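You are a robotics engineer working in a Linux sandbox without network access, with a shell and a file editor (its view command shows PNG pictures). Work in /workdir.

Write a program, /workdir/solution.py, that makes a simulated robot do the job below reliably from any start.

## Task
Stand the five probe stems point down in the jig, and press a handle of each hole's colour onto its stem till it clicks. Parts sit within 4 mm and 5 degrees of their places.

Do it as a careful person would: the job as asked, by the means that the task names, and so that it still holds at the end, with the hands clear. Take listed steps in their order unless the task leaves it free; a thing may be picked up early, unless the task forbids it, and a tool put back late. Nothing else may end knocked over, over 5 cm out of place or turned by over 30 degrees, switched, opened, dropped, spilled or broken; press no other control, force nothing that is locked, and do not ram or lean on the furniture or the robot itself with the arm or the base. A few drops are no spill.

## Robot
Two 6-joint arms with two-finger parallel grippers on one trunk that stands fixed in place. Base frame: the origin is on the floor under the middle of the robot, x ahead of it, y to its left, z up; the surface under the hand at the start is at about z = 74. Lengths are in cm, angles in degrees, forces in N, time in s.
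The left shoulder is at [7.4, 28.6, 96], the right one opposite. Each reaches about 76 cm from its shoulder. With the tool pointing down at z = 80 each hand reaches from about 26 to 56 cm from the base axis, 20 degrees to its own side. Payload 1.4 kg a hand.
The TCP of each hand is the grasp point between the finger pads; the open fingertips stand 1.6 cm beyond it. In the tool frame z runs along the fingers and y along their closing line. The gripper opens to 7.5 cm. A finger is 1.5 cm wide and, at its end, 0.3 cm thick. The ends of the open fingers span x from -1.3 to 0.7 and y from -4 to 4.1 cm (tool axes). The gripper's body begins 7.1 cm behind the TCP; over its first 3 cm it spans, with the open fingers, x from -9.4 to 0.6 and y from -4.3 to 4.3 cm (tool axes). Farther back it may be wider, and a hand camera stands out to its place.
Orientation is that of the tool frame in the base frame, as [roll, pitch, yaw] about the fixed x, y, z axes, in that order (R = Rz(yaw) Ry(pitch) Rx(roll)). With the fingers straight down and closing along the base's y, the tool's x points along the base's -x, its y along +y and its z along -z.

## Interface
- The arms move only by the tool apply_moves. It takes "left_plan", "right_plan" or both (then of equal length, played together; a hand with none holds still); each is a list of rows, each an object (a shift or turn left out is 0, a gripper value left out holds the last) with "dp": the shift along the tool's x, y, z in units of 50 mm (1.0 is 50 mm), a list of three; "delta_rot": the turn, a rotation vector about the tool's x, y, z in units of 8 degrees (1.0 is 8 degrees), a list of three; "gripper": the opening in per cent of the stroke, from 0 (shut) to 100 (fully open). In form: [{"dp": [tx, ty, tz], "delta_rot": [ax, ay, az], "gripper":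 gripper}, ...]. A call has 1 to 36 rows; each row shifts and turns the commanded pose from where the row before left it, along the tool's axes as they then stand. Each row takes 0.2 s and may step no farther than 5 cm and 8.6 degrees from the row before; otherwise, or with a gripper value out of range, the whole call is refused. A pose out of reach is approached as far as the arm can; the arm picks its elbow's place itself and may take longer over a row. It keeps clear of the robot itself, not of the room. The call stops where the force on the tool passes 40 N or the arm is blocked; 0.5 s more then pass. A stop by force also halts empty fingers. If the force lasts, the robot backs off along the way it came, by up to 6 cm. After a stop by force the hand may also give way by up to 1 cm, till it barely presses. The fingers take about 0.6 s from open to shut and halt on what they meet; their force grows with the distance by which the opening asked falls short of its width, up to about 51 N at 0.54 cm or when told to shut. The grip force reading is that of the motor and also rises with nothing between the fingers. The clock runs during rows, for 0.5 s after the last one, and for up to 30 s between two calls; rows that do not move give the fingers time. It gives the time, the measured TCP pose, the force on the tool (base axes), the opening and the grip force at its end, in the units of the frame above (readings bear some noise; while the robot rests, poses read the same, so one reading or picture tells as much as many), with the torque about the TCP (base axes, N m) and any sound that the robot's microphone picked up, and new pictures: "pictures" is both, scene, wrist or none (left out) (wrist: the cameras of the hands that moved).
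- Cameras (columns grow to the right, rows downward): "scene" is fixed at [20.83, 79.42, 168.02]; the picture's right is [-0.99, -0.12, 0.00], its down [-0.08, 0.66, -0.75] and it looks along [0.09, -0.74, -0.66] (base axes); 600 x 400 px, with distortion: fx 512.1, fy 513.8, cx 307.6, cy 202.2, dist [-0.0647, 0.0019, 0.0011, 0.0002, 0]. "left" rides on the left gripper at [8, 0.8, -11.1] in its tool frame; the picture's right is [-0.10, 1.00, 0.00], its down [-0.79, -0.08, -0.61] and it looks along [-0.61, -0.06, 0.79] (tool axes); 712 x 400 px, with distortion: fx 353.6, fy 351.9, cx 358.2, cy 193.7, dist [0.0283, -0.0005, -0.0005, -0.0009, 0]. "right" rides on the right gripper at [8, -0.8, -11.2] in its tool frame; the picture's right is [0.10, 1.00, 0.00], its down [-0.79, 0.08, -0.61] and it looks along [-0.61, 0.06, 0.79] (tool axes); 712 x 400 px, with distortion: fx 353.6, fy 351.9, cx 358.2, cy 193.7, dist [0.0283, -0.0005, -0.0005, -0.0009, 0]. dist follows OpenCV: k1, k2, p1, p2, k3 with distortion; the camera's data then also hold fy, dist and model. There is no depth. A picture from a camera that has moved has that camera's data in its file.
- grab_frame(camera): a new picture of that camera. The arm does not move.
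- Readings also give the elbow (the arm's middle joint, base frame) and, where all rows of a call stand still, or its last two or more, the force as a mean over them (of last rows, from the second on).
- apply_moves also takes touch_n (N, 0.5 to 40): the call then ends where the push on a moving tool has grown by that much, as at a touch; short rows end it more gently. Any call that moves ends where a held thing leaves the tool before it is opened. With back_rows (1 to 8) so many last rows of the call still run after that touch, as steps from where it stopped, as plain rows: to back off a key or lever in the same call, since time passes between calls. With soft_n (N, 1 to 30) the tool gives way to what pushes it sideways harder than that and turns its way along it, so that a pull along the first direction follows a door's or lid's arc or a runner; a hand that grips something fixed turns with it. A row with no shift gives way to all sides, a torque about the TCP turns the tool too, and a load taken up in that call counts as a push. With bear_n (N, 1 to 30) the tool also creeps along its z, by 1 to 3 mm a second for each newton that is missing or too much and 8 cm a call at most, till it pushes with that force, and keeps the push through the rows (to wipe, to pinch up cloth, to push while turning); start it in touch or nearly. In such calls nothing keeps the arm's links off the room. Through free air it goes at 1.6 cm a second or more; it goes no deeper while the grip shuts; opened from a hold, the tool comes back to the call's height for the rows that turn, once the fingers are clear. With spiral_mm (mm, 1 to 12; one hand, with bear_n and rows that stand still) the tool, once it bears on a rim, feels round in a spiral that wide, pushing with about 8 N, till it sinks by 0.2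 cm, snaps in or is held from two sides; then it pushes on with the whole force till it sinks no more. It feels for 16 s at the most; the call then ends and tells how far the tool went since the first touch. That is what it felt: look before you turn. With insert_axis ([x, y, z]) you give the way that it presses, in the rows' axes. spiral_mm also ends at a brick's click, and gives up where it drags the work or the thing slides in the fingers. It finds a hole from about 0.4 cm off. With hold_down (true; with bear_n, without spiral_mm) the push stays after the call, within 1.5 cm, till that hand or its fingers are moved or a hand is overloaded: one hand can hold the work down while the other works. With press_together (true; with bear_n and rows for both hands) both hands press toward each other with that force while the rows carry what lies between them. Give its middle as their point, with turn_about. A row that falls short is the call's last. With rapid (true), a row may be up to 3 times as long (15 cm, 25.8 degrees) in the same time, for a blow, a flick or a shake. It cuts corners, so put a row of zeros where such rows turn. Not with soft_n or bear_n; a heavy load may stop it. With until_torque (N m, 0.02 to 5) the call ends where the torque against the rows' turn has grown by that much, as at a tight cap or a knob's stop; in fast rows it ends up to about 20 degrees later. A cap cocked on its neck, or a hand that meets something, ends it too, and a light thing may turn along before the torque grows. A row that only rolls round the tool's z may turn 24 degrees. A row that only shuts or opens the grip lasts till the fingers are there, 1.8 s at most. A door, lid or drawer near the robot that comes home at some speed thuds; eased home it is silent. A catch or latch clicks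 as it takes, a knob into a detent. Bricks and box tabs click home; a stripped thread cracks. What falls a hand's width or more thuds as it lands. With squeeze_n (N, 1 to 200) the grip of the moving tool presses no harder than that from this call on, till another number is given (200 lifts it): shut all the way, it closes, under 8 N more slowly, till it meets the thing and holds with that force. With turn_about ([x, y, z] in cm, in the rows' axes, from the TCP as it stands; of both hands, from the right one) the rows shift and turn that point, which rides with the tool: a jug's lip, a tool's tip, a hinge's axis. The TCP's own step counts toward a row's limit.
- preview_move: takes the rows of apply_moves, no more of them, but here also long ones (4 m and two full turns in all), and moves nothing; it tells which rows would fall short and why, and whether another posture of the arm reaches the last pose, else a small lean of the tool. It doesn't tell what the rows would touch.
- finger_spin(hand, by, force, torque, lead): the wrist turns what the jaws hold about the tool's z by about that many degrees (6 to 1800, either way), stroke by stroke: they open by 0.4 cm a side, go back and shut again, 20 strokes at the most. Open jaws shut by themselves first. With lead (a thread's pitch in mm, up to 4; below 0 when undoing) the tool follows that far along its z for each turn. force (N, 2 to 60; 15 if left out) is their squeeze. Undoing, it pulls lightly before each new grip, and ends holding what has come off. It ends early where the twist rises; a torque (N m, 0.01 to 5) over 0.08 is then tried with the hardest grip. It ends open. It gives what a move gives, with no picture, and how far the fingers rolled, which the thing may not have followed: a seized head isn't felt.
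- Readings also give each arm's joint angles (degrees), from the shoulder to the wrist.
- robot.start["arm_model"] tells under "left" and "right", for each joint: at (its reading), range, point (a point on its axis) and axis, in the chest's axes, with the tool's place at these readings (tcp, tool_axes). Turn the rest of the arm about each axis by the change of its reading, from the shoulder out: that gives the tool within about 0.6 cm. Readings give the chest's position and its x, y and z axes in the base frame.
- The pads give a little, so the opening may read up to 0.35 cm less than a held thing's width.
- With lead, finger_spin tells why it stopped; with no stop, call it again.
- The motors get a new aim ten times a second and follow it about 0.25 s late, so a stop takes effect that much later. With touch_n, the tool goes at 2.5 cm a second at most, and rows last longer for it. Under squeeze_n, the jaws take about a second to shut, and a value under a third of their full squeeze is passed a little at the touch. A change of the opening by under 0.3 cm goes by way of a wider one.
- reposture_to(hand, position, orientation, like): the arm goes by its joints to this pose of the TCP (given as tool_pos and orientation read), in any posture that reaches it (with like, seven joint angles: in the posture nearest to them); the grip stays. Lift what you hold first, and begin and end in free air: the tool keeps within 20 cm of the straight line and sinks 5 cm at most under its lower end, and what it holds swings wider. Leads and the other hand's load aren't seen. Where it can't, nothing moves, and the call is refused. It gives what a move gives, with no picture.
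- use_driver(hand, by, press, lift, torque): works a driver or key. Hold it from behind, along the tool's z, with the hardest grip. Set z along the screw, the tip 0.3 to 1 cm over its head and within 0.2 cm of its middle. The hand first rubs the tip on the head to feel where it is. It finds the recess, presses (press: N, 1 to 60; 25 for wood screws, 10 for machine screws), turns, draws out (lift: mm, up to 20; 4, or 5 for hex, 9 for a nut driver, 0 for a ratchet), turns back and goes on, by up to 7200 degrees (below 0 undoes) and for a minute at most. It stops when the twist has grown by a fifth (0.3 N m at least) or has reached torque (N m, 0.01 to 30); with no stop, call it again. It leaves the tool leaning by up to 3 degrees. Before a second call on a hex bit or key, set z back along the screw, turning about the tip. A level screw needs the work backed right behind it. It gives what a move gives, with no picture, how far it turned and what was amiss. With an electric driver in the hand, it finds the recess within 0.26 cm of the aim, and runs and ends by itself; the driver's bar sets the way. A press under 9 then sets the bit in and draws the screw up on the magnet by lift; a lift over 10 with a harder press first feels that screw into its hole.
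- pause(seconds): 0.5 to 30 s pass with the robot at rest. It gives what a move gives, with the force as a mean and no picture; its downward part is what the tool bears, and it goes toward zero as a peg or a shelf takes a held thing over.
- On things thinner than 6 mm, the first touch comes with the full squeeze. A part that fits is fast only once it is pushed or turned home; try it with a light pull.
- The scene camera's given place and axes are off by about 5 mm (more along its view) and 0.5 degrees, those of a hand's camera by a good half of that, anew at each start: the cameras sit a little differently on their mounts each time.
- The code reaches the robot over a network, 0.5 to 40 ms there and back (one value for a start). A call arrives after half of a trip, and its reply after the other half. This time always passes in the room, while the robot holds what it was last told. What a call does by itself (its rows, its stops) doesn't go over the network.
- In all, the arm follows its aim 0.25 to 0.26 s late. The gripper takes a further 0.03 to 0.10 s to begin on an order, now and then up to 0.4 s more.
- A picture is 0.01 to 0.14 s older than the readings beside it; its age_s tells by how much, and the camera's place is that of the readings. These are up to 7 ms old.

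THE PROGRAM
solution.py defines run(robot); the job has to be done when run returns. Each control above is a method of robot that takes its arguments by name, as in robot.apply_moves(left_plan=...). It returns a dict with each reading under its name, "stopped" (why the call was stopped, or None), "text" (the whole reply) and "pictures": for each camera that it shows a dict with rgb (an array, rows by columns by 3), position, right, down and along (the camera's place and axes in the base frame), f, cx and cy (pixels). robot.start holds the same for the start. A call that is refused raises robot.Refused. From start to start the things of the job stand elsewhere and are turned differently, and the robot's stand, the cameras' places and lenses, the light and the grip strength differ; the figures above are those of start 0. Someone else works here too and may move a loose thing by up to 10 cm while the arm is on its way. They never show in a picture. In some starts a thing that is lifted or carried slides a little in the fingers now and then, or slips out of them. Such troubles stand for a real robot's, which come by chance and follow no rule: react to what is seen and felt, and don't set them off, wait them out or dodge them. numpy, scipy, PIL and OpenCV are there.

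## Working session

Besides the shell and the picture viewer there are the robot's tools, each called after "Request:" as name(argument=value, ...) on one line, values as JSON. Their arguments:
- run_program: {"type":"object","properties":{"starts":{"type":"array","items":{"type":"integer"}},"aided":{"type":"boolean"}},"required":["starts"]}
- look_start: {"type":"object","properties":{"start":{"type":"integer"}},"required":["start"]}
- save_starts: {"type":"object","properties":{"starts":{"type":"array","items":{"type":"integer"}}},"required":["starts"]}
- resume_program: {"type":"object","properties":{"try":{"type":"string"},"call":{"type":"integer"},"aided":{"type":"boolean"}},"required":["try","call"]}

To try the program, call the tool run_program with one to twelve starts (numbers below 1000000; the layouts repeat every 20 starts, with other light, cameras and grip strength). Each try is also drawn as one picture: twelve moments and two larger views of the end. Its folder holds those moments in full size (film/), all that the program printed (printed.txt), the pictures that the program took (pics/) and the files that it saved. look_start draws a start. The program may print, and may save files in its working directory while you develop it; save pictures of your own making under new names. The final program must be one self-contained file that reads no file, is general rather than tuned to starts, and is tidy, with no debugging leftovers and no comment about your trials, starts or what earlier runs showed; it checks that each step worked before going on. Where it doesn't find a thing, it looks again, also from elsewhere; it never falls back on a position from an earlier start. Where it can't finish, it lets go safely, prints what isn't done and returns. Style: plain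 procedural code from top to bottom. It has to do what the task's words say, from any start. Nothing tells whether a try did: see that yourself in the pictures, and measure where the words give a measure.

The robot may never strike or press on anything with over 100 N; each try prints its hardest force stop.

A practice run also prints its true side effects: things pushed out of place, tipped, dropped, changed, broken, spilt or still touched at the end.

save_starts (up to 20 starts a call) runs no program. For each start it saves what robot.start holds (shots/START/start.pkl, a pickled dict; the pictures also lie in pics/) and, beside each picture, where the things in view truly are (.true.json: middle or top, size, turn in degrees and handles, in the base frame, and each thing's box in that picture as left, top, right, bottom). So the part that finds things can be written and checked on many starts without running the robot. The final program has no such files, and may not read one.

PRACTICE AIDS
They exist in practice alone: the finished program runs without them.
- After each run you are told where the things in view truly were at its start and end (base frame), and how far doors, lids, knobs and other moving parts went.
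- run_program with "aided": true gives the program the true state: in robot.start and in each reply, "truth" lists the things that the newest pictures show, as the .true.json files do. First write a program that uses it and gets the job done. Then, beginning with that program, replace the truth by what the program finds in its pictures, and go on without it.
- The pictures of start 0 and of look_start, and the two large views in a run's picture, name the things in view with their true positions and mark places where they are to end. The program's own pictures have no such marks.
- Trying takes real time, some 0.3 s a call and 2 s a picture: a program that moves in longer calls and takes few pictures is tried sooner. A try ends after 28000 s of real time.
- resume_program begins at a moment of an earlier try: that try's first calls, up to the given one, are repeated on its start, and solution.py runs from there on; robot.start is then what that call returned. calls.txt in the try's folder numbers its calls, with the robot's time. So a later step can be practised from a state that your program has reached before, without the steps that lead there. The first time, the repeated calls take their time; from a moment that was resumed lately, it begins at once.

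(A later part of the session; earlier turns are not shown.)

Request:
run_program(starts=[40,41,42,43,44,45,46,47,48,49])

```text
start 40: the program ran to its end; ended at 741 s after 479 calls; force stops 0; side effects: none; picture: runs/032_start40/film.png
truly, at the start (base frame, cm): probe stem middle [23.5, -21.4, 76.6], turned 90.0 degrees; probe stem middle [27.1, -21.6, 76.6], turned 90.0 degrees; probe stem middle [30.7, -21.8, 76.6], turned 90.0 degrees; probe stem middle [34.3, -21.4, 76.6], turned 90.0 degrees; probe stem middle [37.9, -21.6, 76.6], turned 90.0 degrees; red handle middle [36.0, 5.2, 75.7], turned 102.0 degrees; yellow handle middle [29.2, 2.9, 75.7], turned 102.0 degrees; green handle middle [39.4, 6.4, 75.7], turned 102.0 degrees; blue handle middle [25.8, 1.8, 75.7], turned 102.0 degrees; black handle middle [32.6, 4.1, 75.7], turned 102.0 degrees; stem rest middle [30.7, -21.6, 75.4], turned -90.0 degrees; yellow hose plug middle [29.5, 18.9, 74.7], turned 90.0 degrees; green hose plug middle [38.1, 18.9, 74.7], turned 90.0 degrees; blue hose plug middle [33.8, 14.9, 74.7], turned 90.0 degrees; red hose plug middle [25.2, 14.9, 74.7], turned 90.0 degrees; handle board middle [32.6, 4.1, 74.5], turned -71.0 degrees
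truly, at the end (base frame, cm): probe stem middle [47.9, -10.0, 84.9], turned -168.0 degrees; probe stem middle [47.9, -19.6, 84.9], turned -156.0 degrees; probe stem middle [47.9, -14.9, 84.9], turned -167.0 degrees; probe stem middle [48.0, -0.5, 84.9], turned -169.0 degrees; probe stem middle [47.9, -5.1, 84.9], turned -167.0 degrees; red handle middle [48.0, -0.6, 95.7], turned -162.0 degrees; yellow handle middle [47.7, -5.0, 95.7], turned -177.0 degrees; green handle middle [47.7, -10.0, 95.7], turned -147.0 degrees; blue handle middle [47.8, -15.0, 95.7], turned -172.0 degrees; black handle middle [47.7, -19.7, 95.7], turned -144.0 degrees; stem rest middle [30.4, -21.7, 75.4], turned -90.0 degrees; yellow hose plug middle [29.5, 18.9, 74.7], turned 90.0 degrees; red hose plug middle [25.2, 14.9, 74.7], turned 90.0 degrees; blue hose plug middle [33.8, 14.9, 74.7], turned 90.0 degrees; green hose plug middle [38.1, 18.9, 74.7], turned 90.0 degrees; handle board middle [33.1, 4.2, 74.5], turned -70.0 degrees

start 41: the program ran to its end; ended at 817 s after 511 calls; force stops 0; side effects: none; picture: runs/032_start41/film.png
truly, at the start (base frame, cm): probe stem middle [27.8, -26.6, 76.6], turned 107.0 degrees; probe stem middle [31.3, -25.8, 76.6], turned 107.0 degrees; probe stem middle [34.8, -24.9, 76.6], turned 107.0 degrees; probe stem middle [38.2, -23.4, 76.6], turned 107.0 degrees; probe stem middle [41.6, -22.5, 76.6], turned 107.0 degrees; red handle middle [36.8, 4.2, 75.7], turned 76.0 degrees; yellow handle middle [29.7, 5.2, 75.7], turned 76.0 degrees; green handle middle [40.4, 3.7, 75.7], turned 76.0 degrees; blue handle middle [26.1, 5.7, 75.7], turned 76.0 degrees; black handle middle [33.2, 4.7, 75.7], turned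 76.0 degrees; stem rest middle [34.8, -24.7, 75.4], turned -73.0 degrees; handle board middle [33.2, 4.7, 74.5], turned -98.0 degrees; red hose plug middle [25.2, 14.9, 74.7], turned 90.0 degrees; blue hose plug middle [33.8, 14.9, 74.7], turned 90.0 degrees; yellow hose plug middle [29.5, 18.9, 74.7], turned 90.0 degrees; green hose plug middle [38.1, 18.9, 74.7], turned 90.0 degrees
truly, at the end (base frame, cm): probe stem middle [48.1, -14.9, 84.9], turned -168.0 degrees; probe stem middle [48.1, -19.6, 84.9], turned -162.0 degrees; probe stem middle [47.9, -10.0, 84.9], turned -169.0 degrees; probe stem middle [47.9, -5.3, 84.9], turned -175.0 degrees; probe stem middle [48.0, -0.3, 84.9], turned -160.0 degrees; red handle middle [48.0, -0.1, 95.7], turned -147.0 degrees; yellow handle middle [47.8, -5.5, 95.7], turned 177.0 degrees; green handle middle [47.7, -9.9, 95.7], turned -147.0 degrees; blue handle middle [48.2, -15.0, 95.7], turned 176.0 degrees; black handle middle [48.3, -19.7, 95.7], turned -141.0 degrees; yellow hose plug middle [29.5, 18.9, 74.7], turned 90.0 degrees; stem rest middle [34.6, -24.7, 75.4], turned -73.0 degrees; red hose plug middle [25.2, 14.9, 74.7], turned 90.0 degrees; blue hose plug middle [33.8, 14.9, 74.7], turned 90.0 degrees; green hose plug middle [38.1, 18.9, 74.7], turned 90.0 degrees; handle board middle [33.3, 5.0, 74.5], turned -95.0 degrees
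At the green hole: the right hand is held up.
At the green hole: the right hand is held up.

start 42: the program ran to its end; ended at 841 s after 529 calls; force stops 0; side effects: none; picture: runs/032_start42/film.png
truly, at the start (base frame, cm): probe stem middle [28.9, -20.0, 76.6], turned 92.0 degrees; probe stem middle [32.5, -20.1, 76.6], turned 92.0 degrees; probe stem middle [36.1, -20.2, 76.6], turned 92.0 degrees; probe stem middle [39.7, -19.7, 76.6], turned 92.0 degrees; probe stem middle [43.3, -19.8, 76.6], turned 92.0 degrees; red handle middle [40.9, -2.1, 75.7], turned 80.0 degrees; yellow handle middle [33.7, -1.6, 75.7], turned 80.0 degrees; green handle middle [44.5, -2.4, 75.7], turned 80.0 degrees; blue handle middle [30.1, -1.4, 75.7], turned 80.0 degrees; black handle middle [37.3, -1.9, 75.7], turned 80.0 degrees; stem rest middle [36.1, -20.0, 75.4], turned -88.0 degrees; handle board middle [37.3, -1.9, 74.5], turned -94.0 degrees; red hose plug middle [30.2, 19.9, 74.7], turned 90.0 degrees; blue hose plug middle [38.8, 19.9, 74.7], turned 90.0 degrees; yellow hose plug middle [34.5, 23.9, 74.7], turned 90.0 degrees; green hose plug middle [43.1, 23.9, 74.7], turned 90.0 degrees
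truly, at the end (base frame, cm): probe stem middle [52.9, -5.1, 84.9], turned -165.0 degrees; probe stem middle [52.9, -14.6, 84.9], turned -157.0 degrees; probe stem middle [53.0, -9.9, 84.9], turned -165.0 degrees; probe stem middle [52.9, 4.7, 84.9], turned -165.0 degrees; probe stem middle [52.9, -0.3, 84.9], turned -175.0 degrees; red handle middle [52.8, 4.8, 95.7], turned -156.0 degrees; yellow handle middle [52.8, -0.4, 95.7], turned -177.0 degrees; green handle middle [52.7, -5.3, 95.7], turned -155.0 degrees; blue handle middle [52.9, -10.1, 95.7], turned -177.0 degrees; black handle middle [52.8, -14.5, 95.7], turned -163.0 degrees; red hose plug middle [30.2, 19.9, 74.7], turned 90.0 degrees; yellow hose plug middle [34.5, 23.9, 74.7], turned 90.0 degrees; stem rest middle [35.7, -20.1, 75.4], turned -89.0 degrees; blue hose plug middle [38.8, 19.9, 74.7], turned 90.0 degrees; green hose plug middle [43.1, 23.9, 74.7], turned 90.0 degrees; handle board middle [37.4, -1.9, 74.5], turned -92.0 degrees

start 43: the program ran to its end; ended at 795 s after 498 calls; force stops 0; side effects: none; picture: runs/032_start43/film.png
truly, at the start (base frame, cm): probe stem middle [30.2, -19.1, 76.6], turned 99.0 degrees; probe stem middle [33.8, -18.7, 76.6], turned 99.0 degrees; probe stem middle [37.4, -18.3, 76.6], turned 99.0 degrees; probe stem middle [40.9, -17.4, 76.6], turned 99.0 degrees; probe stem middle [44.5, -17.0, 76.6], turned 99.0 degrees; red handle middle [40.3, 3.6, 75.7], turned 91.0 degrees; yellow handle middle [33.1, 2.6, 75.7], turned 91.0 degrees; green handle middle [43.8, 4.1, 75.7], turned 91.0 degrees; blue handle middle [29.6, 2.1, 75.7], turned 91.0 degrees; black handle middle [36.7, 3.1, 75.7], turned 91.0 degrees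; stem rest middle [37.4, -18.1, 75.4], turned -81.0 degrees; handle board middle [36.7, 3.1, 74.5], turned -82.0 degrees; red hose plug middle [30.2, 14.9, 74.7], turned 90.0 degrees; blue hose plug middle [38.8, 14.9, 74.7], turned 90.0 degrees; yellow hose plug middle [34.5, 18.9, 74.7], turned 90.0 degrees; green hose plug middle [43.1, 18.9, 74.7], turned 90.0 degrees
truly, at the end (base frame, cm): probe stem middle [52.9, -14.9, 84.9], turned -164.0 degrees; probe stem middle [52.9, -19.7, 84.9], turned -162.0 degrees; probe stem middle [52.9, -10.1, 84.9], turned -168.0 degrees; probe stem middle [52.9, -5.3, 84.9], turned -165.0 degrees; probe stem middle [52.9, -0.4, 84.9], turned -165.0 degrees; red handle middle [52.7, -0.5, 95.7], turned -151.0 degrees; yellow handle middle [52.8, -5.5, 95.7], turned -177.0 degrees; green handle middle [52.7, -10.2, 95.7], turned -143.0 degrees; blue handle middle [52.8, -15.1, 95.7], turned -178.0 degrees; black handle middle [52.8, -19.9, 95.7], turned -159.0 degrees; yellow hose plug middle [34.5, 18.9, 74.7], turned 90.0 degrees; red hose plug middle [30.2, 14.9, 74.7], turned 90.0 degrees; stem rest middle [37.4, -18.2, 75.4], turned -81.0 degrees; blue hose plug middle [38.8, 14.9, 74.7], turned 90.0 degrees; green hose plug middle [43.1, 18.9, 74.7], turned 90.0 degrees; handle board middle [37.1, 3.0, 74.5], turned -80.0 degrees

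start 44: the program ran to its end; ended at 804 s after 521 calls; force stops 0; side effects: none; picture: runs/032_start44/film.png
truly, at the start (base frame, cm): probe stem middle [30.8, -16.7, 76.6], turned 83.0 degrees; probe stem middle [34.4, -17.3, 76.6], turned 83.0 degrees; probe stem middle [37.9, -17.9, 76.6], turned 83.0 degrees; probe stem middle [41.6, -17.9, 76.6], turned 83.0 degrees; probe stem middle [45.1, -18.6, 76.6], turned 83.0 degrees; red handle middle [42.0, 8.7, 75.7], turned 81.0 degrees; yellow handle middle [34.8, 9.1, 75.7], turned 81.0 degrees; green handle middle [45.6, 8.5, 75.7], turned 81.0 degrees; blue handle middle [31.2, 9.3, 75.7], turned 81.0 degrees; black handle middle [38.4, 8.9, 75.7], turned 81.0 degrees; stem rest middle [38.0, -17.7, 75.4], turned -97.0 degrees; yellow hose plug middle [34.5, 23.9, 74.7], turned 90.0 degrees; red hose plug middle [30.2, 19.9, 74.7], turned 90.0 degrees; green hose plug middle [43.1, 23.9, 74.7], turned 90.0 degrees; blue hose plug middle [38.8, 19.9, 74.7], turned 90.0 degrees; handle board middle [38.4, 8.9, 74.5], turned -93.0 degrees
truly, at the end (base frame, cm): probe stem middle [52.9, -14.6, 84.9], turned -154.0 degrees; probe stem middle [52.9, -9.7, 84.9], turned -167.0 degrees; probe stem middle [52.9, 4.5, 84.9], turned -166.0 degrees; probe stem middle [52.9, -5.1, 84.9], turned -166.0 degrees; probe stem middle [52.9, -0.2, 84.9], turned -154.0 degrees; red handle middle [52.7, 4.4, 95.7], turned -145.0 degrees; yellow handle middle [52.6, -0.2, 95.7], turned -170.0 degrees; green handle middle [52.7, -5.1, 95.7], turned 166.0 degrees; blue handle middle [52.8, -9.6, 95.7], turned -173.0 degrees; black handle middle [52.7, -14.7, 95.7], turned 152.0 degrees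; red hose plug middle [30.2, 19.9, 74.7], turned 90.0 degrees; yellow hose plug middle [34.5, 23.9, 74.7], turned 90.0 degrees; blue hose plug middle [38.8, 19.9, 74.7], turned 90.0 degrees; stem rest middle [37.7, -17.7, 75.4], turned -97.0 degrees; green hose plug middle [43.1, 23.9, 74.7], turned 90.0 degrees; handle board middle [38.9, 8.2, 74.5], turned -90.0 degrees

start 45: the program ran to its end; ended at 790 s after 501 calls; force stops 0; side effects: none; picture: runs/032_start45/film.png
truly, at the start (base frame, cm): probe stem middle [25.8, -10.9, 76.6], turned 86.0 degrees; probe stem middle [29.4, -11.3, 76.6], turned 86.0 degrees; probe stem middle [33.0, -11.7, 76.6], turned 86.0 degrees; probe stem middle [36.6, -11.6, 76.6], turned 86.0 degrees; probe stem middle [40.2, -12.0, 76.6], turned 86.0 degrees; red handle middle [36.8, 7.8, 75.7], turned 78.0 degrees; yellow handle middle [29.6, 8.6, 75.7], turned 78.0 degrees; green handle middle [40.4, 7.5, 75.7], turned 78.0 degrees; blue handle middle [26.0, 9.0, 75.7], turned 78.0 degrees; black handle middle [33.2, 8.2, 75.7], turned 78.0 degrees; stem rest middle [33.0, -11.5, 75.4], turned -94.0 degrees; handle board middle [33.2, 8.2, 74.5], turned -96.0 degrees; red hose plug middle [25.2, 24.9, 74.7], turned 90.0 degrees; blue hose plug middle [33.8, 24.9, 74.7], turned 90.0 degrees; yellow hose plug middle [29.5, 28.9, 74.7], turned 90.0 degrees; green hose plug middle [38.1, 28.9, 74.7], turned 90.0 degrees
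truly, at the end (base frame, cm): probe stem middle [48.0, -4.9, 84.9], turned -169.0 degrees; probe stem middle [47.9, -9.7, 84.9], turned -158.0 degrees; probe stem middle [47.9, -0.1, 84.9], turned -170.0 degrees; probe stem middle [48.1, 9.7, 84.9], turned -167.0 degrees; probe stem middle [47.9, 4.8, 84.9], turned -157.0 degrees; red handle middle [48.2, 9.9, 95.7], turned 162.0 degrees; yellow handle middle [47.7, 4.8, 95.7], turned -175.0 degrees; green handle middle [47.7, -0.2, 95.7], turned -150.0 degrees; blue handle middle [48.0, -5.1, 95.7], turned -174.0 degrees; black handle middle [47.7, -9.7, 95.7], turned -162.0 degrees; red hose plug middle [25.2, 24.9, 74.7], turned 90.0 degrees; blue hose plug middle [33.8, 24.9, 74.7], turned 90.0 degrees; green hose plug middle [38.1, 28.9, 74.7], turned 90.0 degrees; stem rest middle [32.8, -11.5, 75.4], turned -94.0 degrees; handle board middle [33.3, 8.2, 74.5], turned -95.0 degrees

start 46: the program ran to its end; ended at 730 s after 470 calls; force stops 0; side effects: none; picture: runs/032_start46/film.png
truly, at the start (base frame, cm): probe stem middle [30.0, -19.2, 76.6], turned 92.0 degrees; probe stem middle [33.6, -19.3, 76.6], turned 92.0 degrees; probe stem middle [37.2, -19.3, 76.6], turned 92.0 degrees; probe stem middle [40.8, -18.8, 76.6], turned 92.0 degrees; probe stem middle [44.4, -18.9, 76.6], turned 92.0 degrees; red handle middle [40.2, 1.1, 75.7], turned 95.0 degrees; yellow handle middle [33.1, -0.3, 75.7], turned 95.0 degrees; green handle middle [43.7, 1.8, 75.7], turned 95.0 degrees; blue handle middle [29.6, -1.0, 75.7], turned 95.0 degrees; black handle middle [36.6, 0.4, 75.7], turned 95.0 degrees; handle board middle [36.6, 0.4, 74.5], turned -79.0 degrees; red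 hose plug middle [30.2, 14.9, 74.7], turned 90.0 degrees; stem rest middle [37.2, -19.1, 75.4], turned -88.0 degrees; blue hose plug middle [38.8, 14.9, 74.7], turned 90.0 degrees; yellow hose plug middle [34.5, 18.9, 74.7], turned 90.0 degrees; green hose plug middle [43.1, 18.9, 74.7], turned 90.0 degrees
truly, at the end (base frame, cm): probe stem middle [52.9, -10.1, 84.9], turned -167.0 degrees; probe stem middle [52.9, -19.6, 84.9], turned -156.0 degrees; probe stem middle [52.9, -14.7, 84.9], turned -167.0 degrees; probe stem middle [52.9, -0.3, 84.9], turned -167.0 degrees; probe stem middle [53.0, -5.4, 84.9], turned -159.0 degrees; red handle middle [52.8, -0.2, 95.7], turned -153.0 degrees; yellow handle middle [53.0, -5.5, 95.7], turned -176.0 degrees; green handle middle [52.7, -10.2, 95.7], turned -160.0 degrees; blue handle middle [52.7, -14.6, 95.7], turned -178.0 degrees; black handle middle [52.7, -19.6, 95.7], turned -152.0 degrees; red hose plug middle [30.2, 14.9, 74.7], turned 90.0 degrees; stem rest middle [37.2, -19.2, 75.4], turned -89.0 degrees; blue hose plug middle [38.8, 14.9, 74.7], turned 90.0 degrees; green hose plug middle [43.1, 18.9, 74.7], turned 90.0 degrees; handle board middle [37.2, 0.0, 74.5], turned -77.0 degrees

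start 47: the program ran to its end; ended at 791 s after 495 calls; force stops 0; side effects: none; picture: runs/032_start47/film.png
truly, at the start (base frame, cm): probe stem middle [30.1, -22.6, 76.6], turned 99.0 degrees; probe stem middle [33.7, -22.2, 76.6], turned 99.0 degrees; probe stem middle [37.3, -21.9, 76.6], turned 99.0 degrees; probe stem middle [40.8, -21.0, 76.6], turned 99.0 degrees; probe stem middle [44.3, -20.6, 76.6], turned 99.0 degrees; red handle middle [41.8, -1.2, 75.7], turned 65.0 degrees; yellow handle middle [34.9, 1.1, 75.7], turned 65.0 degrees; green handle middle [45.2, -2.3, 75.7], turned 65.0 degrees; blue handle middle [31.5, 2.2, 75.7], turned 65.0 degrees; black handle middle [38.3, -0.1, 75.7], turned 65.0 degrees; stem rest middle [37.2, -21.7, 75.4], turned -81.0 degrees; handle board middle [38.3, -0.1, 74.5], turned -108.0 degrees; red hose plug middle [30.2, 19.9, 74.7], turned 90.0 degrees; blue hose plug middle [38.8, 19.9, 74.7], turned 90.0 degrees; yellow hose plug middle [34.5, 23.9, 74.7], turned 90.0 degrees; green hose plug middle [43.1, 23.9, 74.7], turned 90.0 degrees
truly, at the end (base frame, cm): probe stem middle [53.1, -9.8, 84.9], turned -166.0 degrees; probe stem middle [53.1, -14.7, 84.9], turned -159.0 degrees; probe stem middle [52.9, -5.1, 84.9], turned -165.0 degrees; probe stem middle [53.0, 4.5, 84.9], turned -166.0 degrees; probe stem middle [53.0, -0.3, 84.9], turned -162.0 degrees; red handle middle [53.1, 4.3, 95.7], turned 163.0 degrees; yellow handle middle [53.0, -0.5, 95.7], turned 178.0 degrees; green handle middle [52.7, -5.1, 95.7], turned -143.0 degrees; blue handle middle [53.3, -9.7, 95.7], turned -178.0 degrees; black handle middle [53.2, -14.8, 95.7], turned 159.0 degrees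; red hose plug middle [30.2, 19.9, 74.7], turned 90.0 degrees; stem rest middle [37.3, -21.7, 75.4], turned -82.0 degrees; blue hose plug middle [38.8, 19.9, 74.7], turned 90.0 degrees; green hose plug middle [43.1, 23.9, 74.7], turned 90.0 degrees; handle board middle [38.7, -0.5, 74.5], turned -107.0 degrees

start 48: the program ran to its end; ended at 842 s after 539 calls; force stops 0; side effects: none; picture: runs/032_start48/film.png
truly, at the start (base frame, cm): probe stem middle [31.3, -0.9, 76.6], turned 90.0 degrees; probe stem middle [34.9, -1.2, 76.6], turned 90.0 degrees; probe stem middle [38.5, -1.4, 76.6], turned 90.0 degrees; probe stem middle [42.1, -1.0, 76.6], turned 90.0 degrees; probe stem middle [45.7, -1.2, 76.6], turned 90.0 degrees; red handle middle [40.6, 20.1, 75.7], turned 81.0 degrees; yellow handle middle [33.5, 20.4, 75.7], turned 81.0 degrees; green handle middle [44.2, 20.0, 75.7], turned 81.0 degrees; blue handle middle [29.9, 20.5, 75.7], turned 81.0 degrees; black handle middle [37.0, 20.2, 75.7], turned 81.0 degrees; stem rest middle [38.5, -1.2, 75.4], turned -90.0 degrees; handle board middle [37.0, 20.2, 74.5], turned -92.0 degrees; red hose plug middle [30.2, 29.9, 74.7], turned 90.0 degrees; blue hose plug middle [38.8, 29.9, 74.7], turned 90.0 degrees; yellow hose plug middle [34.5, 33.9, 74.7], turned 90.0 degrees; green hose plug middle [43.1, 33.9, 74.7], turned 90.0 degrees
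truly, at the end (base frame, cm): probe stem middle [53.1, 0.1, 84.9], turned -157.0 degrees; probe stem middle [52.9, -4.6, 84.9], turned -161.0 degrees; probe stem middle [52.9, 4.9, 84.9], turned -154.0 degrees; probe stem middle [53.0, 9.7, 84.9], turned -143.0 degrees; probe stem middle [53.0, 14.7, 84.9], turned -149.0 degrees; red handle middle [53.0, 14.9, 95.7], turned 161.0 degrees; yellow handle middle [52.9, 9.5, 95.7], turned -175.0 degrees; green handle middle [52.6, 4.9, 95.7], turned 179.0 degrees; blue handle middle [53.2, -0.1, 95.7], turned 154.0 degrees; black handle middle [52.7, -4.6, 95.7], turned 178.0 degrees; red hose plug middle [30.2, 29.9, 74.7], turned 90.0 degrees; yellow hose plug middle [34.5, 33.9, 74.7], turned 90.0 degrees; blue hose plug middle [38.8, 29.9, 74.7], turned 90.0 degrees; handle board middle [37.9, 19.4, 74.5], turned -88.0 degrees; green hose plug middle [43.1, 33.9, 74.7], turned 90.0 degrees; stem rest middle [38.3, -1.3, 75.4], turned -91.0 degrees

start 49: the program ran to its end; ended at 776 s after 501 calls; force stops 0; side effects: none; picture: runs/032_start49/film.png
truly, at the start (base frame, cm): probe stem middle [30.8, -15.2, 76.6], turned 95.0 degrees; probe stem middle [34.4, -15.1, 76.6], turned 95.0 degrees; probe stem middle [38.0, -15.0, 76.6], turned 95.0 degrees; probe stem middle [41.6, -14.3, 76.6], turned 95.0 degrees; probe stem middle [45.2, -14.2, 76.6], turned 95.0 degrees; red handle middle [42.0, 5.8, 75.7], turned 65.0 degrees; yellow handle middle [35.2, 8.2, 75.7], turned 65.0 degrees; green handle middle [45.4, 4.6, 75.7], turned 65.0 degrees; blue handle middle [31.8, 9.3, 75.7], turned 65.0 degrees; black handle middle [38.6, 7.0, 75.7], turned 65.0 degrees; stem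 rest middle [38.0, -14.8, 75.4], turned -85.0 degrees; handle board middle [38.6, 7.0, 74.5], turned -109.0 degrees; red hose plug middle [30.2, 19.9, 74.7], turned 90.0 degrees; blue hose plug middle [38.8, 19.9, 74.7], turned 90.0 degrees; yellow hose plug middle [34.5, 23.9, 74.7], turned 90.0 degrees; green hose plug middle [43.1, 23.9, 74.7], turned 90.0 degrees
truly, at the end (base frame, cm): probe stem middle [53.0, -14.7, 84.9], turned -155.0 degrees; probe stem middle [53.0, -9.9, 84.9], turned -164.0 degrees; probe stem middle [53.0, -0.3, 84.9], turned -169.0 degrees; probe stem middle [52.9, -5.1, 84.9], turned -165.0 degrees; probe stem middle [52.9, 4.5, 84.9], turned -150.0 degrees; red handle middle [52.8, 4.4, 95.7], turned 171.0 degrees; yellow handle middle [53.0, -0.5, 95.7], turned 175.0 degrees; green handle middle [52.7, -5.2, 95.7], turned 159.0 degrees; blue handle middle [52.9, -10.1, 95.7], turned 177.0 degrees; black handle middle [53.1, -14.7, 95.7], turned 156.0 degrees; red hose plug middle [30.2, 19.9, 74.7], turned 90.0 degrees; yellow hose plug middle [34.5, 23.9, 74.7], turned 90.0 degrees; green hose plug middle [43.1, 23.9, 74.7], turned 90.0 degrees; stem rest middle [38.2, -14.8, 75.4], turned -85.0 degrees; handle board middle [38.9, 6.8, 74.5], turned -107.0 degrees
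```

```bash
cd /workdir && for r in runs/032_start4*; do echo "$r: pushes $(grep -c PUSHED $r/log.txt) clicks $(grep PUSHED $r/log.txt | grep -c True) | $(grep -E 'At the|AGAIN|STOP|Not|unreach|While|TURN|One view' $r/log.txt | tr '\n' ';') $(tail -1 $r/log.txt)"; done; grep -n -A22 "== green" runs/032_start41/log.txt | grep -v "push " | cut -c1-260 | head -70
```

```text
runs/032_start40: pushes 10 clicks 5 |  All five probes stand in the jig, and each handle has clicked.
runs/032_start41: pushes 10 clicks 5 | At the green hole: the right hand is held up.;At the green hole: the right hand is held up.; All five probes stand in the jig, and each handle has clicked.
runs/032_start42: pushes 10 clicks 4 |    AGAIN left True; All five probes stand in the jig, and each handle has clicked.
runs/032_start43: pushes 10 clicks 5 |  All five probes stand in the jig, and each handle has clicked.
runs/032_start44: pushes 11 clicks 5 |  All five probes stand in the jig, and each handle has clicked.
runs/032_start45: pushes 10 clicks 5 |  All five probes stand in the jig, and each handle has clicked.
runs/032_start46: pushes 10 clicks 5 |  All five probes stand in the jig, and each handle has clicked.
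runs/032_start47: pushes 10 clicks 5 |  All five probes stand in the jig, and each handle has clicked.
runs/032_start48: pushes 11 clicks 5 |    unreachable [47.06  3.11 76.6 ] [ 0.03 -1.    0.  ]; All five probes stand in the jig, and each handle has clicked.
runs/032_start49: pushes 10 clicks 5 |  All five probes stand in the jig, and each handle has clicked.
113:== green green n 263 t 444.5
114-   grip ((29.59810587416822), ('right', 0, (0.0), 0)) 54 room 1.0
115-   examine 70 right [40.4   3.37 75.47] [ 0.15  0.99 -0.01] [['f0.88 s1.00 e0.67', 'f0.91 s1.00 e0.69'], ['f0.56 s1.00 e0.48', 'f0.59 s0.97 e0.54'], ['f0.88 s1.00 e0.68', 'f0.90 s1.00 e0.70'], ['f0.55 s1.00 e0.39', 'f0.57 s0.98 e0.40']]
116-   grip ((31.803386072840603), ('right', 0, (-6.0), 0)) 54 room 1.0
117-At the green hole: the right hand is held up.
118:== green green n 274 t 469.6
119-   survey 71 left [40.4   3.34] black [(([33.36,  4.26]), 'f0.51 s1.00 e0.57')]
120-   survey 71 left [40.4   3.34] blue []
121-   survey 71 left [40.4   3.34] green [(([40.37,  3.26]), 'f0.75 s1.00 e0.54')]
122-   survey 71 left [40.4   3.34] yellow [(([29.81,  4.85]), 'f0.78 s1.00 e0.82')]
123-   survey 71 left [40.4   3.34] red [(([36.81,  3.82]), 'f0.73 s1.00 e0.57'), (([47.08, -2.86]), 'f0.28 s1.00 e0.34')]
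124-   grip ((45.734331615923175), ('right', 0, (0.0), 0)) 54 room 1.0
125-   examine 73 right [40.4   3.07 75.78] [ 0.15  0.99 -0.01] [['f0.81 s1.00 e0.44', 'f0.83 s1.00 e0.43'], ['f0.52 s1.00 e0.36', 'f0.53 s1.00 e0.36'], ['f0.80 s1.00 e0.42', 'f0.82 s1.00 e0.42'], ['f0.52 s1.00 e0.37', 'f0.52 s1.00 e0.36']]
126-   grip ((43.18312283433739), ('right', 0, (0.0), 0)) 54 room 1.1
127-At the green hole: the right hand is held up.
128:== green green n 285 t 498.2
129-   survey 74 left [40.4   3.13] black [(([33.34,  4.28]), 'f0.47 s1.00 e0.58')]
130-   survey 74 left [40.4   3.13] blue []
131-   survey 74 left [40.4   3.13] green [(([40.35,  3.31]), 'f0.75 s1.00 e0.53')]
132-   survey 74 left [40.4   3.13] yellow [(([29.8 ,  4.87]), 'f0.75 s1.00 e0.82')]
133-   survey 74 left [40.4   3.13] red [(([36.79,  3.81]), 'f0.74 s1.00 e0.54')]
134-   grip ((64.22068410747507), ('right', 0, (-12.0), 0)) 54 room 1.0
135-   examine 76 right [40.31  3.03 75.84] [ 0.15  0.99 -0.  ] [['f0.79 s1.00 e0.41', 'f0.82 s1.00 e0.43'], ['f0.50 s1.00 e0.34', 'f0.53 s1.00 e0.35'], ['f0.78 s1.00 e0.41', 'f0.79 s1.00 e0.41'], ['f0.50 s1.00 e0.35', 'f0.53 s1.00 e0.34']]
136-   grip ((62.78854808126663), ('right', 0, (-12.0), 0)) 54 room 1.1
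137-   low 77 [0.05 0.03 0.  ] ['f0.82 s1.00 e0.55']
138-   down 298 [-0.18 -0.01  0.02] [-5.4 -5.9  2. ]
139-   shut 1.56 [-0.2  -0.09  0.03]
140-   lifted 78 [ 3.18 -0.02  0.6 ] [-1.   -0.03  0.01] ['f0.67 s0.38 e0.65']
141-   watch left 1193 sight -70.0 [-60.  38.  24. -90.] seen 1.00 [21.35 37.51 66.31 46.54 44.38 58.75]
142-   measure 80 [-0.02  0.    0.49] [0.02 0.   1.26] ['f0.87 s0.52 e0.84']
143-   measure 81 [0.   0.   0.05] [-0.01 -0.   -0.53] ['f0.88 s0.52 e0.84']
144-   stem 83 [ 0.17 -0.07 -0.37] [('left', 'f0.53 s1.00 e0.24'), ('right', 'f0.27 s0.24 e0.16')]
```

View /workdir/runs/032_start41/film.png

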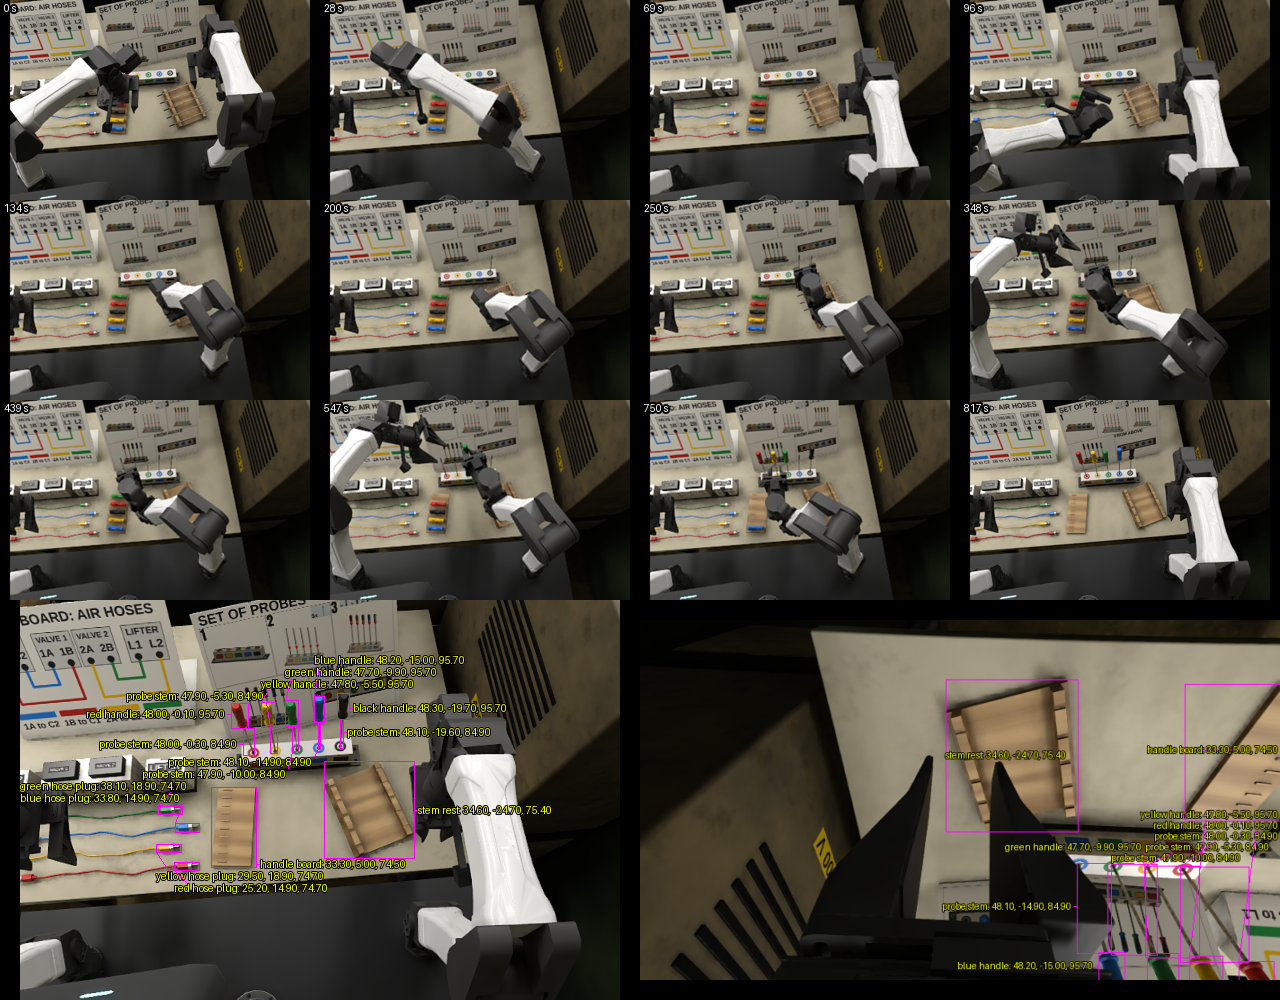

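```bash
cd /workdir/dev && cat tr.py; python3 tr.py 032_start41 263 300 right | cut -c1-220
```

```text
from lib import *
d=load(sys.argv[1]); a,b=int(sys.argv[2]),int(sys.argv[3]); h=sys.argv[4]
for n,kw,r in d['trace']:
    if a<=n<=b: print(n,r['t'],kw,r[h+'_tool_pos'],r[h+'_orientation'],np.delete(r[h+'_joint angles'],2),'F',r[h+'_ft_force'],'T',r[h+'_ft_torque'],r[h+'_finger_gap'],r['stopped'])
264 451.4 {} [28.17, -0.86, 92.35] [178.7, -5.1, -178.7] [45.8 30.8 79.2 72.7 85.5 44.5] F [-4.1, -3.8, -0.9] T [0.0, -0.08, 0.03] 3.03 None
265 454.7 {} [33.71, 3.39, 85.22] [178.3, 1.5, -97.4] [ 52.4  49.5  63.   67.2  87.7 -30.2] F [-6.0, -8.2, -0.3] T [0.05, 0.1, -0.05] 3.03 None
267 456.3 {} [39.72, 3.08, 84.31] [178.9, 2.0, -96.9] [ 46.8  61.   43.5  74.5  87.9 -36.2] F [-8.1, -8.4, -0.9] T [0.12, 0.06, -0.02] 3.03 None
269 459.6 {} [39.15, 3.01, 82.75] [-176.7, 0.0, -96.8] [ 48.9  58.3  52.5  67.3  92.7 -34.3] F [8.1, 8.5, -0.1] T [-0.05, 0.08, 0.04] 3.03 None
270 460.9 {} [39.5, 3.17, 81.39] [-174.9, 0.6, -97.6] [ 49.   58.4  55.5  62.8  93.9 -33.5] F [3.0, 2.8, 1.5] T [0.01, 0.08, 0.04] 3.03 None
271 462.1 {} [40.19, 3.96, 81.03] [-173.7, 2.5, -96.9] [ 49.   58.6  55.7  60.   93.8 -34.1] F [0.6, -0.8, 3.2] T [-0.07, 0.04, -0.09] 3.03 None
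272 463.2 {} [40.09, 3.67, 80.83] [-173.9, 2.1, -97.1] [ 48.9  58.5  56.4  59.9  93.8 -34.1] F [5.1, 5.6, 0.7] T [-0.08, -0.01, -0.04] 3.03 None
273 464.7 {} [39.19, 2.84, 83.04] [-175.4, 0.1, -97.0] [ 49.1  56.9  54.6  65.8  93.7 -34. ] F [1.4, -0.2, -3.5] T [0.0, -0.13, 0.02] 3.03 None
274 469.6 {} [21.37, -31.35, 99.95] [-179.5, 0.4, 176.9] [ -4.2 -16.4 114.1  81.9  90.5  -1.1] F [3.0, 0.3, 2.5] T [-0.04, -0.05, 0.05] 3.03 None
275 473.1 {} [21.33, -31.34, 99.93] [-179.5, 0.3, 176.7] [ -4.2 -16.4 114.1  81.9  90.5  -0.9] F [4.2, 0.8, 2.3] T [-0.05, -0.03, 0.02] 3.03 None
277 481.0 {} [21.3, -31.36, 99.89] [-179.5, 0.3, 176.6] [ -4.3 -16.4 114.2  81.9  90.5  -0.9] F [3.2, 1.0, 1.6] T [-0.06, -0.02, 0.03] 3.03 None
278 485.7 {} [33.78, 3.26, 85.05] [178.9, 0.3, -97.5] [ 52.6  50.3  62.1  67.9  88.9 -29.9] F [-6.0, -8.0, -0.6] T [-0.06, -0.02, -0.04] 3.03 None
280 487.3 {} [40.07, 3.0, 84.35] [179.7, 1.5, -97.2] [ 46.8  61.7  42.1  75.1  88.9 -36. ] F [-8.5, -9.5, -1.7] T [-0.01, -0.07, -0.05] 3.03 None
282 490.5 {} [39.75, 2.39, 80.47] [178.2, -0.6, -97.3] [ 46.6  64.7  45.6  71.3  88.9 -36.1] F [-3.5, -3.5, 0.9] T [-0.07, -0.01, -0.01] 3.03 None
283 491.6 {} [39.36, 2.02, 79.94] [177.7, -1.4, -97.3] [ 46.6  64.5  47.3  70.7  89.  -36.1] F [5.3, 5.6, -0.9] T [-0.03, 0.05, -0.03] 3.03 None
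284 493.3 {} [40.35, 3.06, 83.53] [179.5, 1.4, -97.4] [ 46.6  63.5  40.6  75.1  88.8 -36. ] F [2.0, 2.1, -2.8] T [-0.02, -0.08, 0.03] 3.03 None
285 498.2 {} [21.33, -31.08, 99.9] [179.4, 0.3, 176.9] [ -4.3 -16.3 114.1  81.9  89.4  -1.2] F [3.2, 0.8, 2.9] T [0.03, -0.02, 0.04] 3.03 None
286 501.7 {} [21.31, -31.09, 99.89] [179.4, 0.2, 176.9] [ -4.3 -16.3 114.2  81.9  89.4  -1.2] F [3.7, 1.3, 2.1] T [0.05, -0.05, 0.02] 3.03 None
288 509.5 {} [21.27, -31.09, 99.83] [179.5, 0.1, 176.8] [ -4.4 -16.3 114.3  81.9  89.5  -1.2] F [2.3, 0.2, 1.7] T [0.06, -0.06, 0.05] 3.03 None
289 514.2 {} [31.92, 3.75, 83.69] [-170.1, 0.7, -97.1] [ 58.3  43.8  77.4  53.9  98.7 -24.9] F [-2.5, -5.0, 1.3] T [-0.02, 0.09, -0.02] 3.03 None
291 515.8 {} [38.36, 3.28, 84.28] [-168.8, 1.6, -97.0] [ 51.8  49.9  65.2  57.7  98.7 -31.6] F [-7.4, -8.8, -0.3] T [0.04, -0.04, 0.01] 3.03 None
293 518.8 {} [39.08, 3.39, 81.58] [-168.9, 1.1, -96.9] [ 51.2  53.6  64.7  54.8  98.8 -32.3] F [-6.7, -7.4, 1.1] T [0.01, 0.08, -0.05] 3.03 None
294 520.1 {} [39.28, 2.91, 79.38] [-169.3, 0.4, -97.4] [ 50.6  55.6  66.1  52.2  98.8 -32.3] F [-0.2, 0.7, 2.0] T [0.0, 0.09, -0.01] 3.03 None
296 521.2 {} [39.38, 2.68, 77.96] [-169.7, -0.4, -97.4] [ 50.4  57.5  65.9  51.3  98.9 -32.6] F [-7.2, -6.3, 0.1] T [0.0, 0.11, -0.02] 3.03 None
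297 522.1 {} [40.14, 3.2, 77.97] [-168.7, 1.1, -97.4] [ 50.2  57.9  65.1  50.   98.9 -32.9] F [-6.8, -8.1, 2.0] T [-0.01, 0.12, -0.01] 3.03 None
298 523.3 {} [40.25, 3.34, 76.76] [-168.8, 1.0, -97.3] [ 50.2  59.6  64.9  48.7  98.9 -32.9] F [-5.4, -5.9, 2.0] T [0.01, 0.11, -0.02] 3.03 None
299 524.6 {} [40.34, 3.35, 76.77] [-168.5, 1.0, -97.4] [ 50.2  59.6  64.8  48.5  99.1 -33. ] F [-6.1, -7.4, 2.4] T [0.02, 0.07, -0.04] 1.56 None
300 527.5 {} [38.54, 3.16, 84.16] [-169.2, 0.2, -97.4] [ 51.6  51.8  62.2  60.3  99.2 -31.4] F [1.2, -2.1, -2.7] T [0.09, 0.03, 0.05] 1.56 None
```

```bash
cd /workdir && grep -n -B22 -A22 "AGAIN" runs/032_start42/log.txt | cut -c1-200 | grep -v "^.*watch" | head -48; echo; grep -E "PUSHED" runs/032_start44/log.txt runs/032_start48/log.txt | grep -v "nudge \[0. 0. 0.\]"; grep -n -B4 -A6 unreach runs/032_start48/log.txt | cut -c1-330
```

```text
193-      push 396 deep -1.07 force 0.0 off [ 0.01 -0.08] tilt [0.37 0.18] lead [-0.1   1.28  0.96 -1.43  0.16 -0.21] F [-0.1  0.2  3.1]
194-      push 397 deep -0.33 force 0.0 off [-0.03 -0.1 ] tilt [-0.01  0.05] lead [-0.03  1.24  0.64 -1.08  0.17 -0.18] F [0.7 0.2 2.9]
195-      push 398 deep 0.07 force 0.0 off [ 0.08 -0.08] tilt [-0.21  0.  ] lead [-0.03  1.39  0.8  -1.19 -0.09 -0.19] F [-0.4  0.9  4. ]
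196-      push 399 deep 0.48 force 0.0 off [ 0.11 -0.04] tilt [-0.2  -0.03] lead [ 0.09  1.46  1.04 -1.29 -0.22 -0.15] F [0.4 1.4 3.6]
197-      push 400 deep 0.63 force 0.0 off [0.26 0.01] tilt [-1.15 -0.34] lead [ 0.09  1.61  0.87 -0.07 -0.33 -0.15] F [-0.2 -0.7  4.1]
198-      push 401 deep 0.76 force 1.0 off [ 0.23 -0.  ] tilt [-0.89 -0.25] lead [ 0.05  1.42  0.52  3.24 -0.36 -0.17] F [-2.  -0.7  2.4]
199-      push 402 deep 0.96 force 2.0 off [ 0.09 -0.05] tilt [-0.33 -0.07] lead [ 0.09  1.5   0.39  5.78 -0.41 -0.16] F [-2.  -0.1  2.5]
200-      push 403 deep 1.06 force 3.2 off [-0.01 -0.05] tilt [0.4  0.14] lead [ 0.12  1.8   1.11  6.87 -0.27 -0.16] F [-0.5 -0.6  3. ]
201-      push 404 deep 1.18 force 4.7 off [-0.11  0.02] tilt [0.57 0.17] lead [ 0.07  2.26  1.85  8.01 -0.34 -0.19] F [ 0.  -0.8  4.7]
202-      push 405 deep 1.30 force 6.4 off [-0.16  0.  ] tilt [0.84 0.24] lead [ 0.05  2.93  2.88  8.88 -0.26 -0.24] F [1.2 0.4 7.1]
203-      push 406 deep 1.46 force 7.1 off [-0.2  -0.01] tilt [0.58 0.15] lead [ 0.17  3.31  3.11  9.16 -0.15 -0.27] F [0.5 0.1 9.8]
204-      push 407 deep 1.51 force 7.1 off [-0.09  0.03] tilt [0.2  0.02] lead [ 0.17  3.41  3.12  9.08 -0.07 -0.27] F [ 0.5 -0.1  9.5]
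205-      push 408 deep 1.54 force 7.2 off [-0.05  0.04] tilt [0.21 0.  ] lead [ 0.17  3.44  3.25  8.85  0.04 -0.31] F [ 0.5 -0.3  8.8]
206-   PUSHED black nudge [0. 0. 0.] deep 1.54 False
207-   shows 107 black black f0.49 s1.00 e0.51 off -0.22
208-== black black n 414 t 667.9
210-   shows 108 black black f0.81 s1.00 e0.53 off -0.23
211-      push 428 deep 2.44 force 0.0 off [ 0.32 -0.24] tilt [-0.54  0.44] lead [-0.16 -0.93  1.75 -0.78  0.49  0.62] F [ 5.6 -8.2  2.1]
212-      push 429 deep 2.58 force 1.0 off [ 0.32 -0.07] tilt [-0.75  0.6 ] lead [-0.1  -0.46  1.11  2.3  -0.03  0.68] F [ 4.8 -7.9  2.9]
213-   SOUND 430 heard: snap
214-      push 430 deep 2.70 force 2.1 off [0.2  0.05] tilt [-0.43  0.34] lead [-0.02  0.12  0.68  4.67 -0.42  0.63] F [-1.6  1.1 -0.3]
215:   AGAIN left True
216-== black black n 433 t 703.2
218-   shows 110 black black f0.81 s1.00 e0.46 off -0.29
219-== yellow yellow n 436 t 713.7
220-   grip ((9.319925633407198), ('right', 20, (0.0), 0)) 96 room 9.3
221-   examine 112 right [31.61 -1.78 75.82] [ 0.04  1.   -0.04] [['f0.80 s1.00 e0.75', 'f0.83 s1.00 e0.82'], ['f0.53 s1.00 e0.54', 'f0.63 s0.96 e0.68'], ['f0.77 s1.00 e0.61', 'f0.81 s1.00 e0.70'], ['
222-   grip ((9.019527289952652), ('right', 20, (0.0), 0)) 96 room 9.4
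223-   low 113 [ 0.02 -0.06 -0.  ] ['f0.89 s1.00 e0.85']
224-   down 447 [ 0.38 -0.03 -0.43] [-4.3 -7.5  4.8]
225-   shut 1.59 [ 0.42  0.05 -0.41]
226-   lifted 114 [2.32 0.08 1.8 ] [-0.94  0.02 -0.35] ['f0.56 s0.33 e0.55']
228-   measure 116 [-0.04  0.    0.45] [-0.36  0.    1.  ] ['f0.73 s0.39 e0.76']
229-   measure 117 [-0.02 -0.   -0.15] [-0.17  0.    0.49] ['f0.77 s0.31 e0.78']
230-   stem 119 [ 0.18 -0.07 -0.34] [('left', 'f0.26 s1.00 e0.30'), ('right', 'f0.41 s0.41 e0.27')]
231-      push 466 deep -1.51 force 0.0 off [-0.18  0.14] tilt [-0.18 -0.01] lead [-0.29  1.36  0.88 -1.23 -0.44 -0.28] F [-1.5  1.2  2.5]
232-      push 467 deep -0.72 force 0.0 off [-0.05  0.02] tilt [0.28 0.17] lead [-0.29  1.26  0.84 -1.39 -0.2   0.31] F [-1.1  0.2  2.6]
233-      push 468 deep -0.38 force 0.0 off [0.07 0.12] tilt [-0.17 -0.28] lead [-0.26  1.38  1.11 -1.44  0.51  0.38] F [-0.7  0.5  2.7]
234-      push 469 deep 0.26 force 0.0 off [-0.04  0.01] tilt [-0.02 -0.22] lead [-0.28  1.5   0.77 -1.1   0.64  0.27] F [-1.7  0.1  3.6]
235-      push 470 deep 0.81 force 0.0 off [0.01 0.06] tilt [ 0.02 -0.17] lead [-0.23  1.55  0.83 -1.14  0.87  0.29] F [-0.2  0.   3.7]
236-      push 471 deep 1.45 force 0.0 off [ 0.09 -0.03] tilt [0.11 0.19] lead [-0.2   1.27  1.28 -1.57  0.61  0.16] F [0.1 0.3 3. ]
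237-      push 472 deep 2.07 force 0.0 off [ 0.05 -0.07] tilt [-0.06  0.02] lead [-0.2   1.17  1.35 -1.56 -0.55  0.14] F [-0.2  1.1  2.3]

50-   survey 44 left [35.56  0.  ] stem [(([47.06,  3.11]), 'f0.44 s0.83 e0.22'), (([33.7,  6.4]), 'f0.31 s1.00 e0.16'), (([34.15, -6.54]), 'f0.17 s1.00 e0.20')]
51-   survey 45 left [25.56 12.  ] stem [(([33.19, 18.13]), 'f0.14 s1.00 e0.25')]
52-   grip ((46.961925509800906), ('left', 20, (24.0), 0)) 50 room 0.1
53-   examine 47 left [49.18  4.67 74.59] [ 0.06 -1.   -0.05] [['f0.52 s0.33 e0.00', 'f0.37 s0.92 e0.15'], ['f0.49 s0.33 e0.00', 'f0.41 s0.57 e0.00'], ['f0.61 s0.36 e0.00', 'f0.39 s0.89 e0.02'], ['f0.61 s0.36 e0.00', 'f0.55 s0.54 e0.00']]
54:   unreachable [47.06  3.11 76.6 ] [ 0.03 -1.    0.  ]
55-   survey 48 right [ 25.56 -12.  ] stem []
56-   survey 49 left [35.56 12.  ] stem []
57-   survey 50 right [ 35.56 -12.  ] stem []
58-   survey 51 right [45.56  0.  ] stem [(([36.95, -0.2 ]), 'f0.60 s1.00 e0.26'), (([40.54,  0.31]), 'f0.59 s1.00 e0.26'), (([44.13,  0.08]), 'f0.59 s0.77 e0.36'), (([47.33,  3.04]), 'f0.44 s0.88 e0.15'), (([33.82,  4.82]), 'f0.34 s0.76 e0.12')]
59-   grip ((7.25), ('right', 20, (-12.0), 0)) 121 room 8.3
60-   examine 53 right [36.83 -0.06 76.67] [-0.02  1.   -0.02] [['f0.63 s0.34 e0.00', 'f0.57 s0.93 e0.35'], ['f0.63 s0.35 e0.00', 'f0.59 s0.59 e0.01'], ['f0.62 s0.34 e0.00', 'f0.58 s0.92 e0.37'], ['f0.63 s0.34 e0.00', 'f0.59 s0.57 e0.00']]
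```

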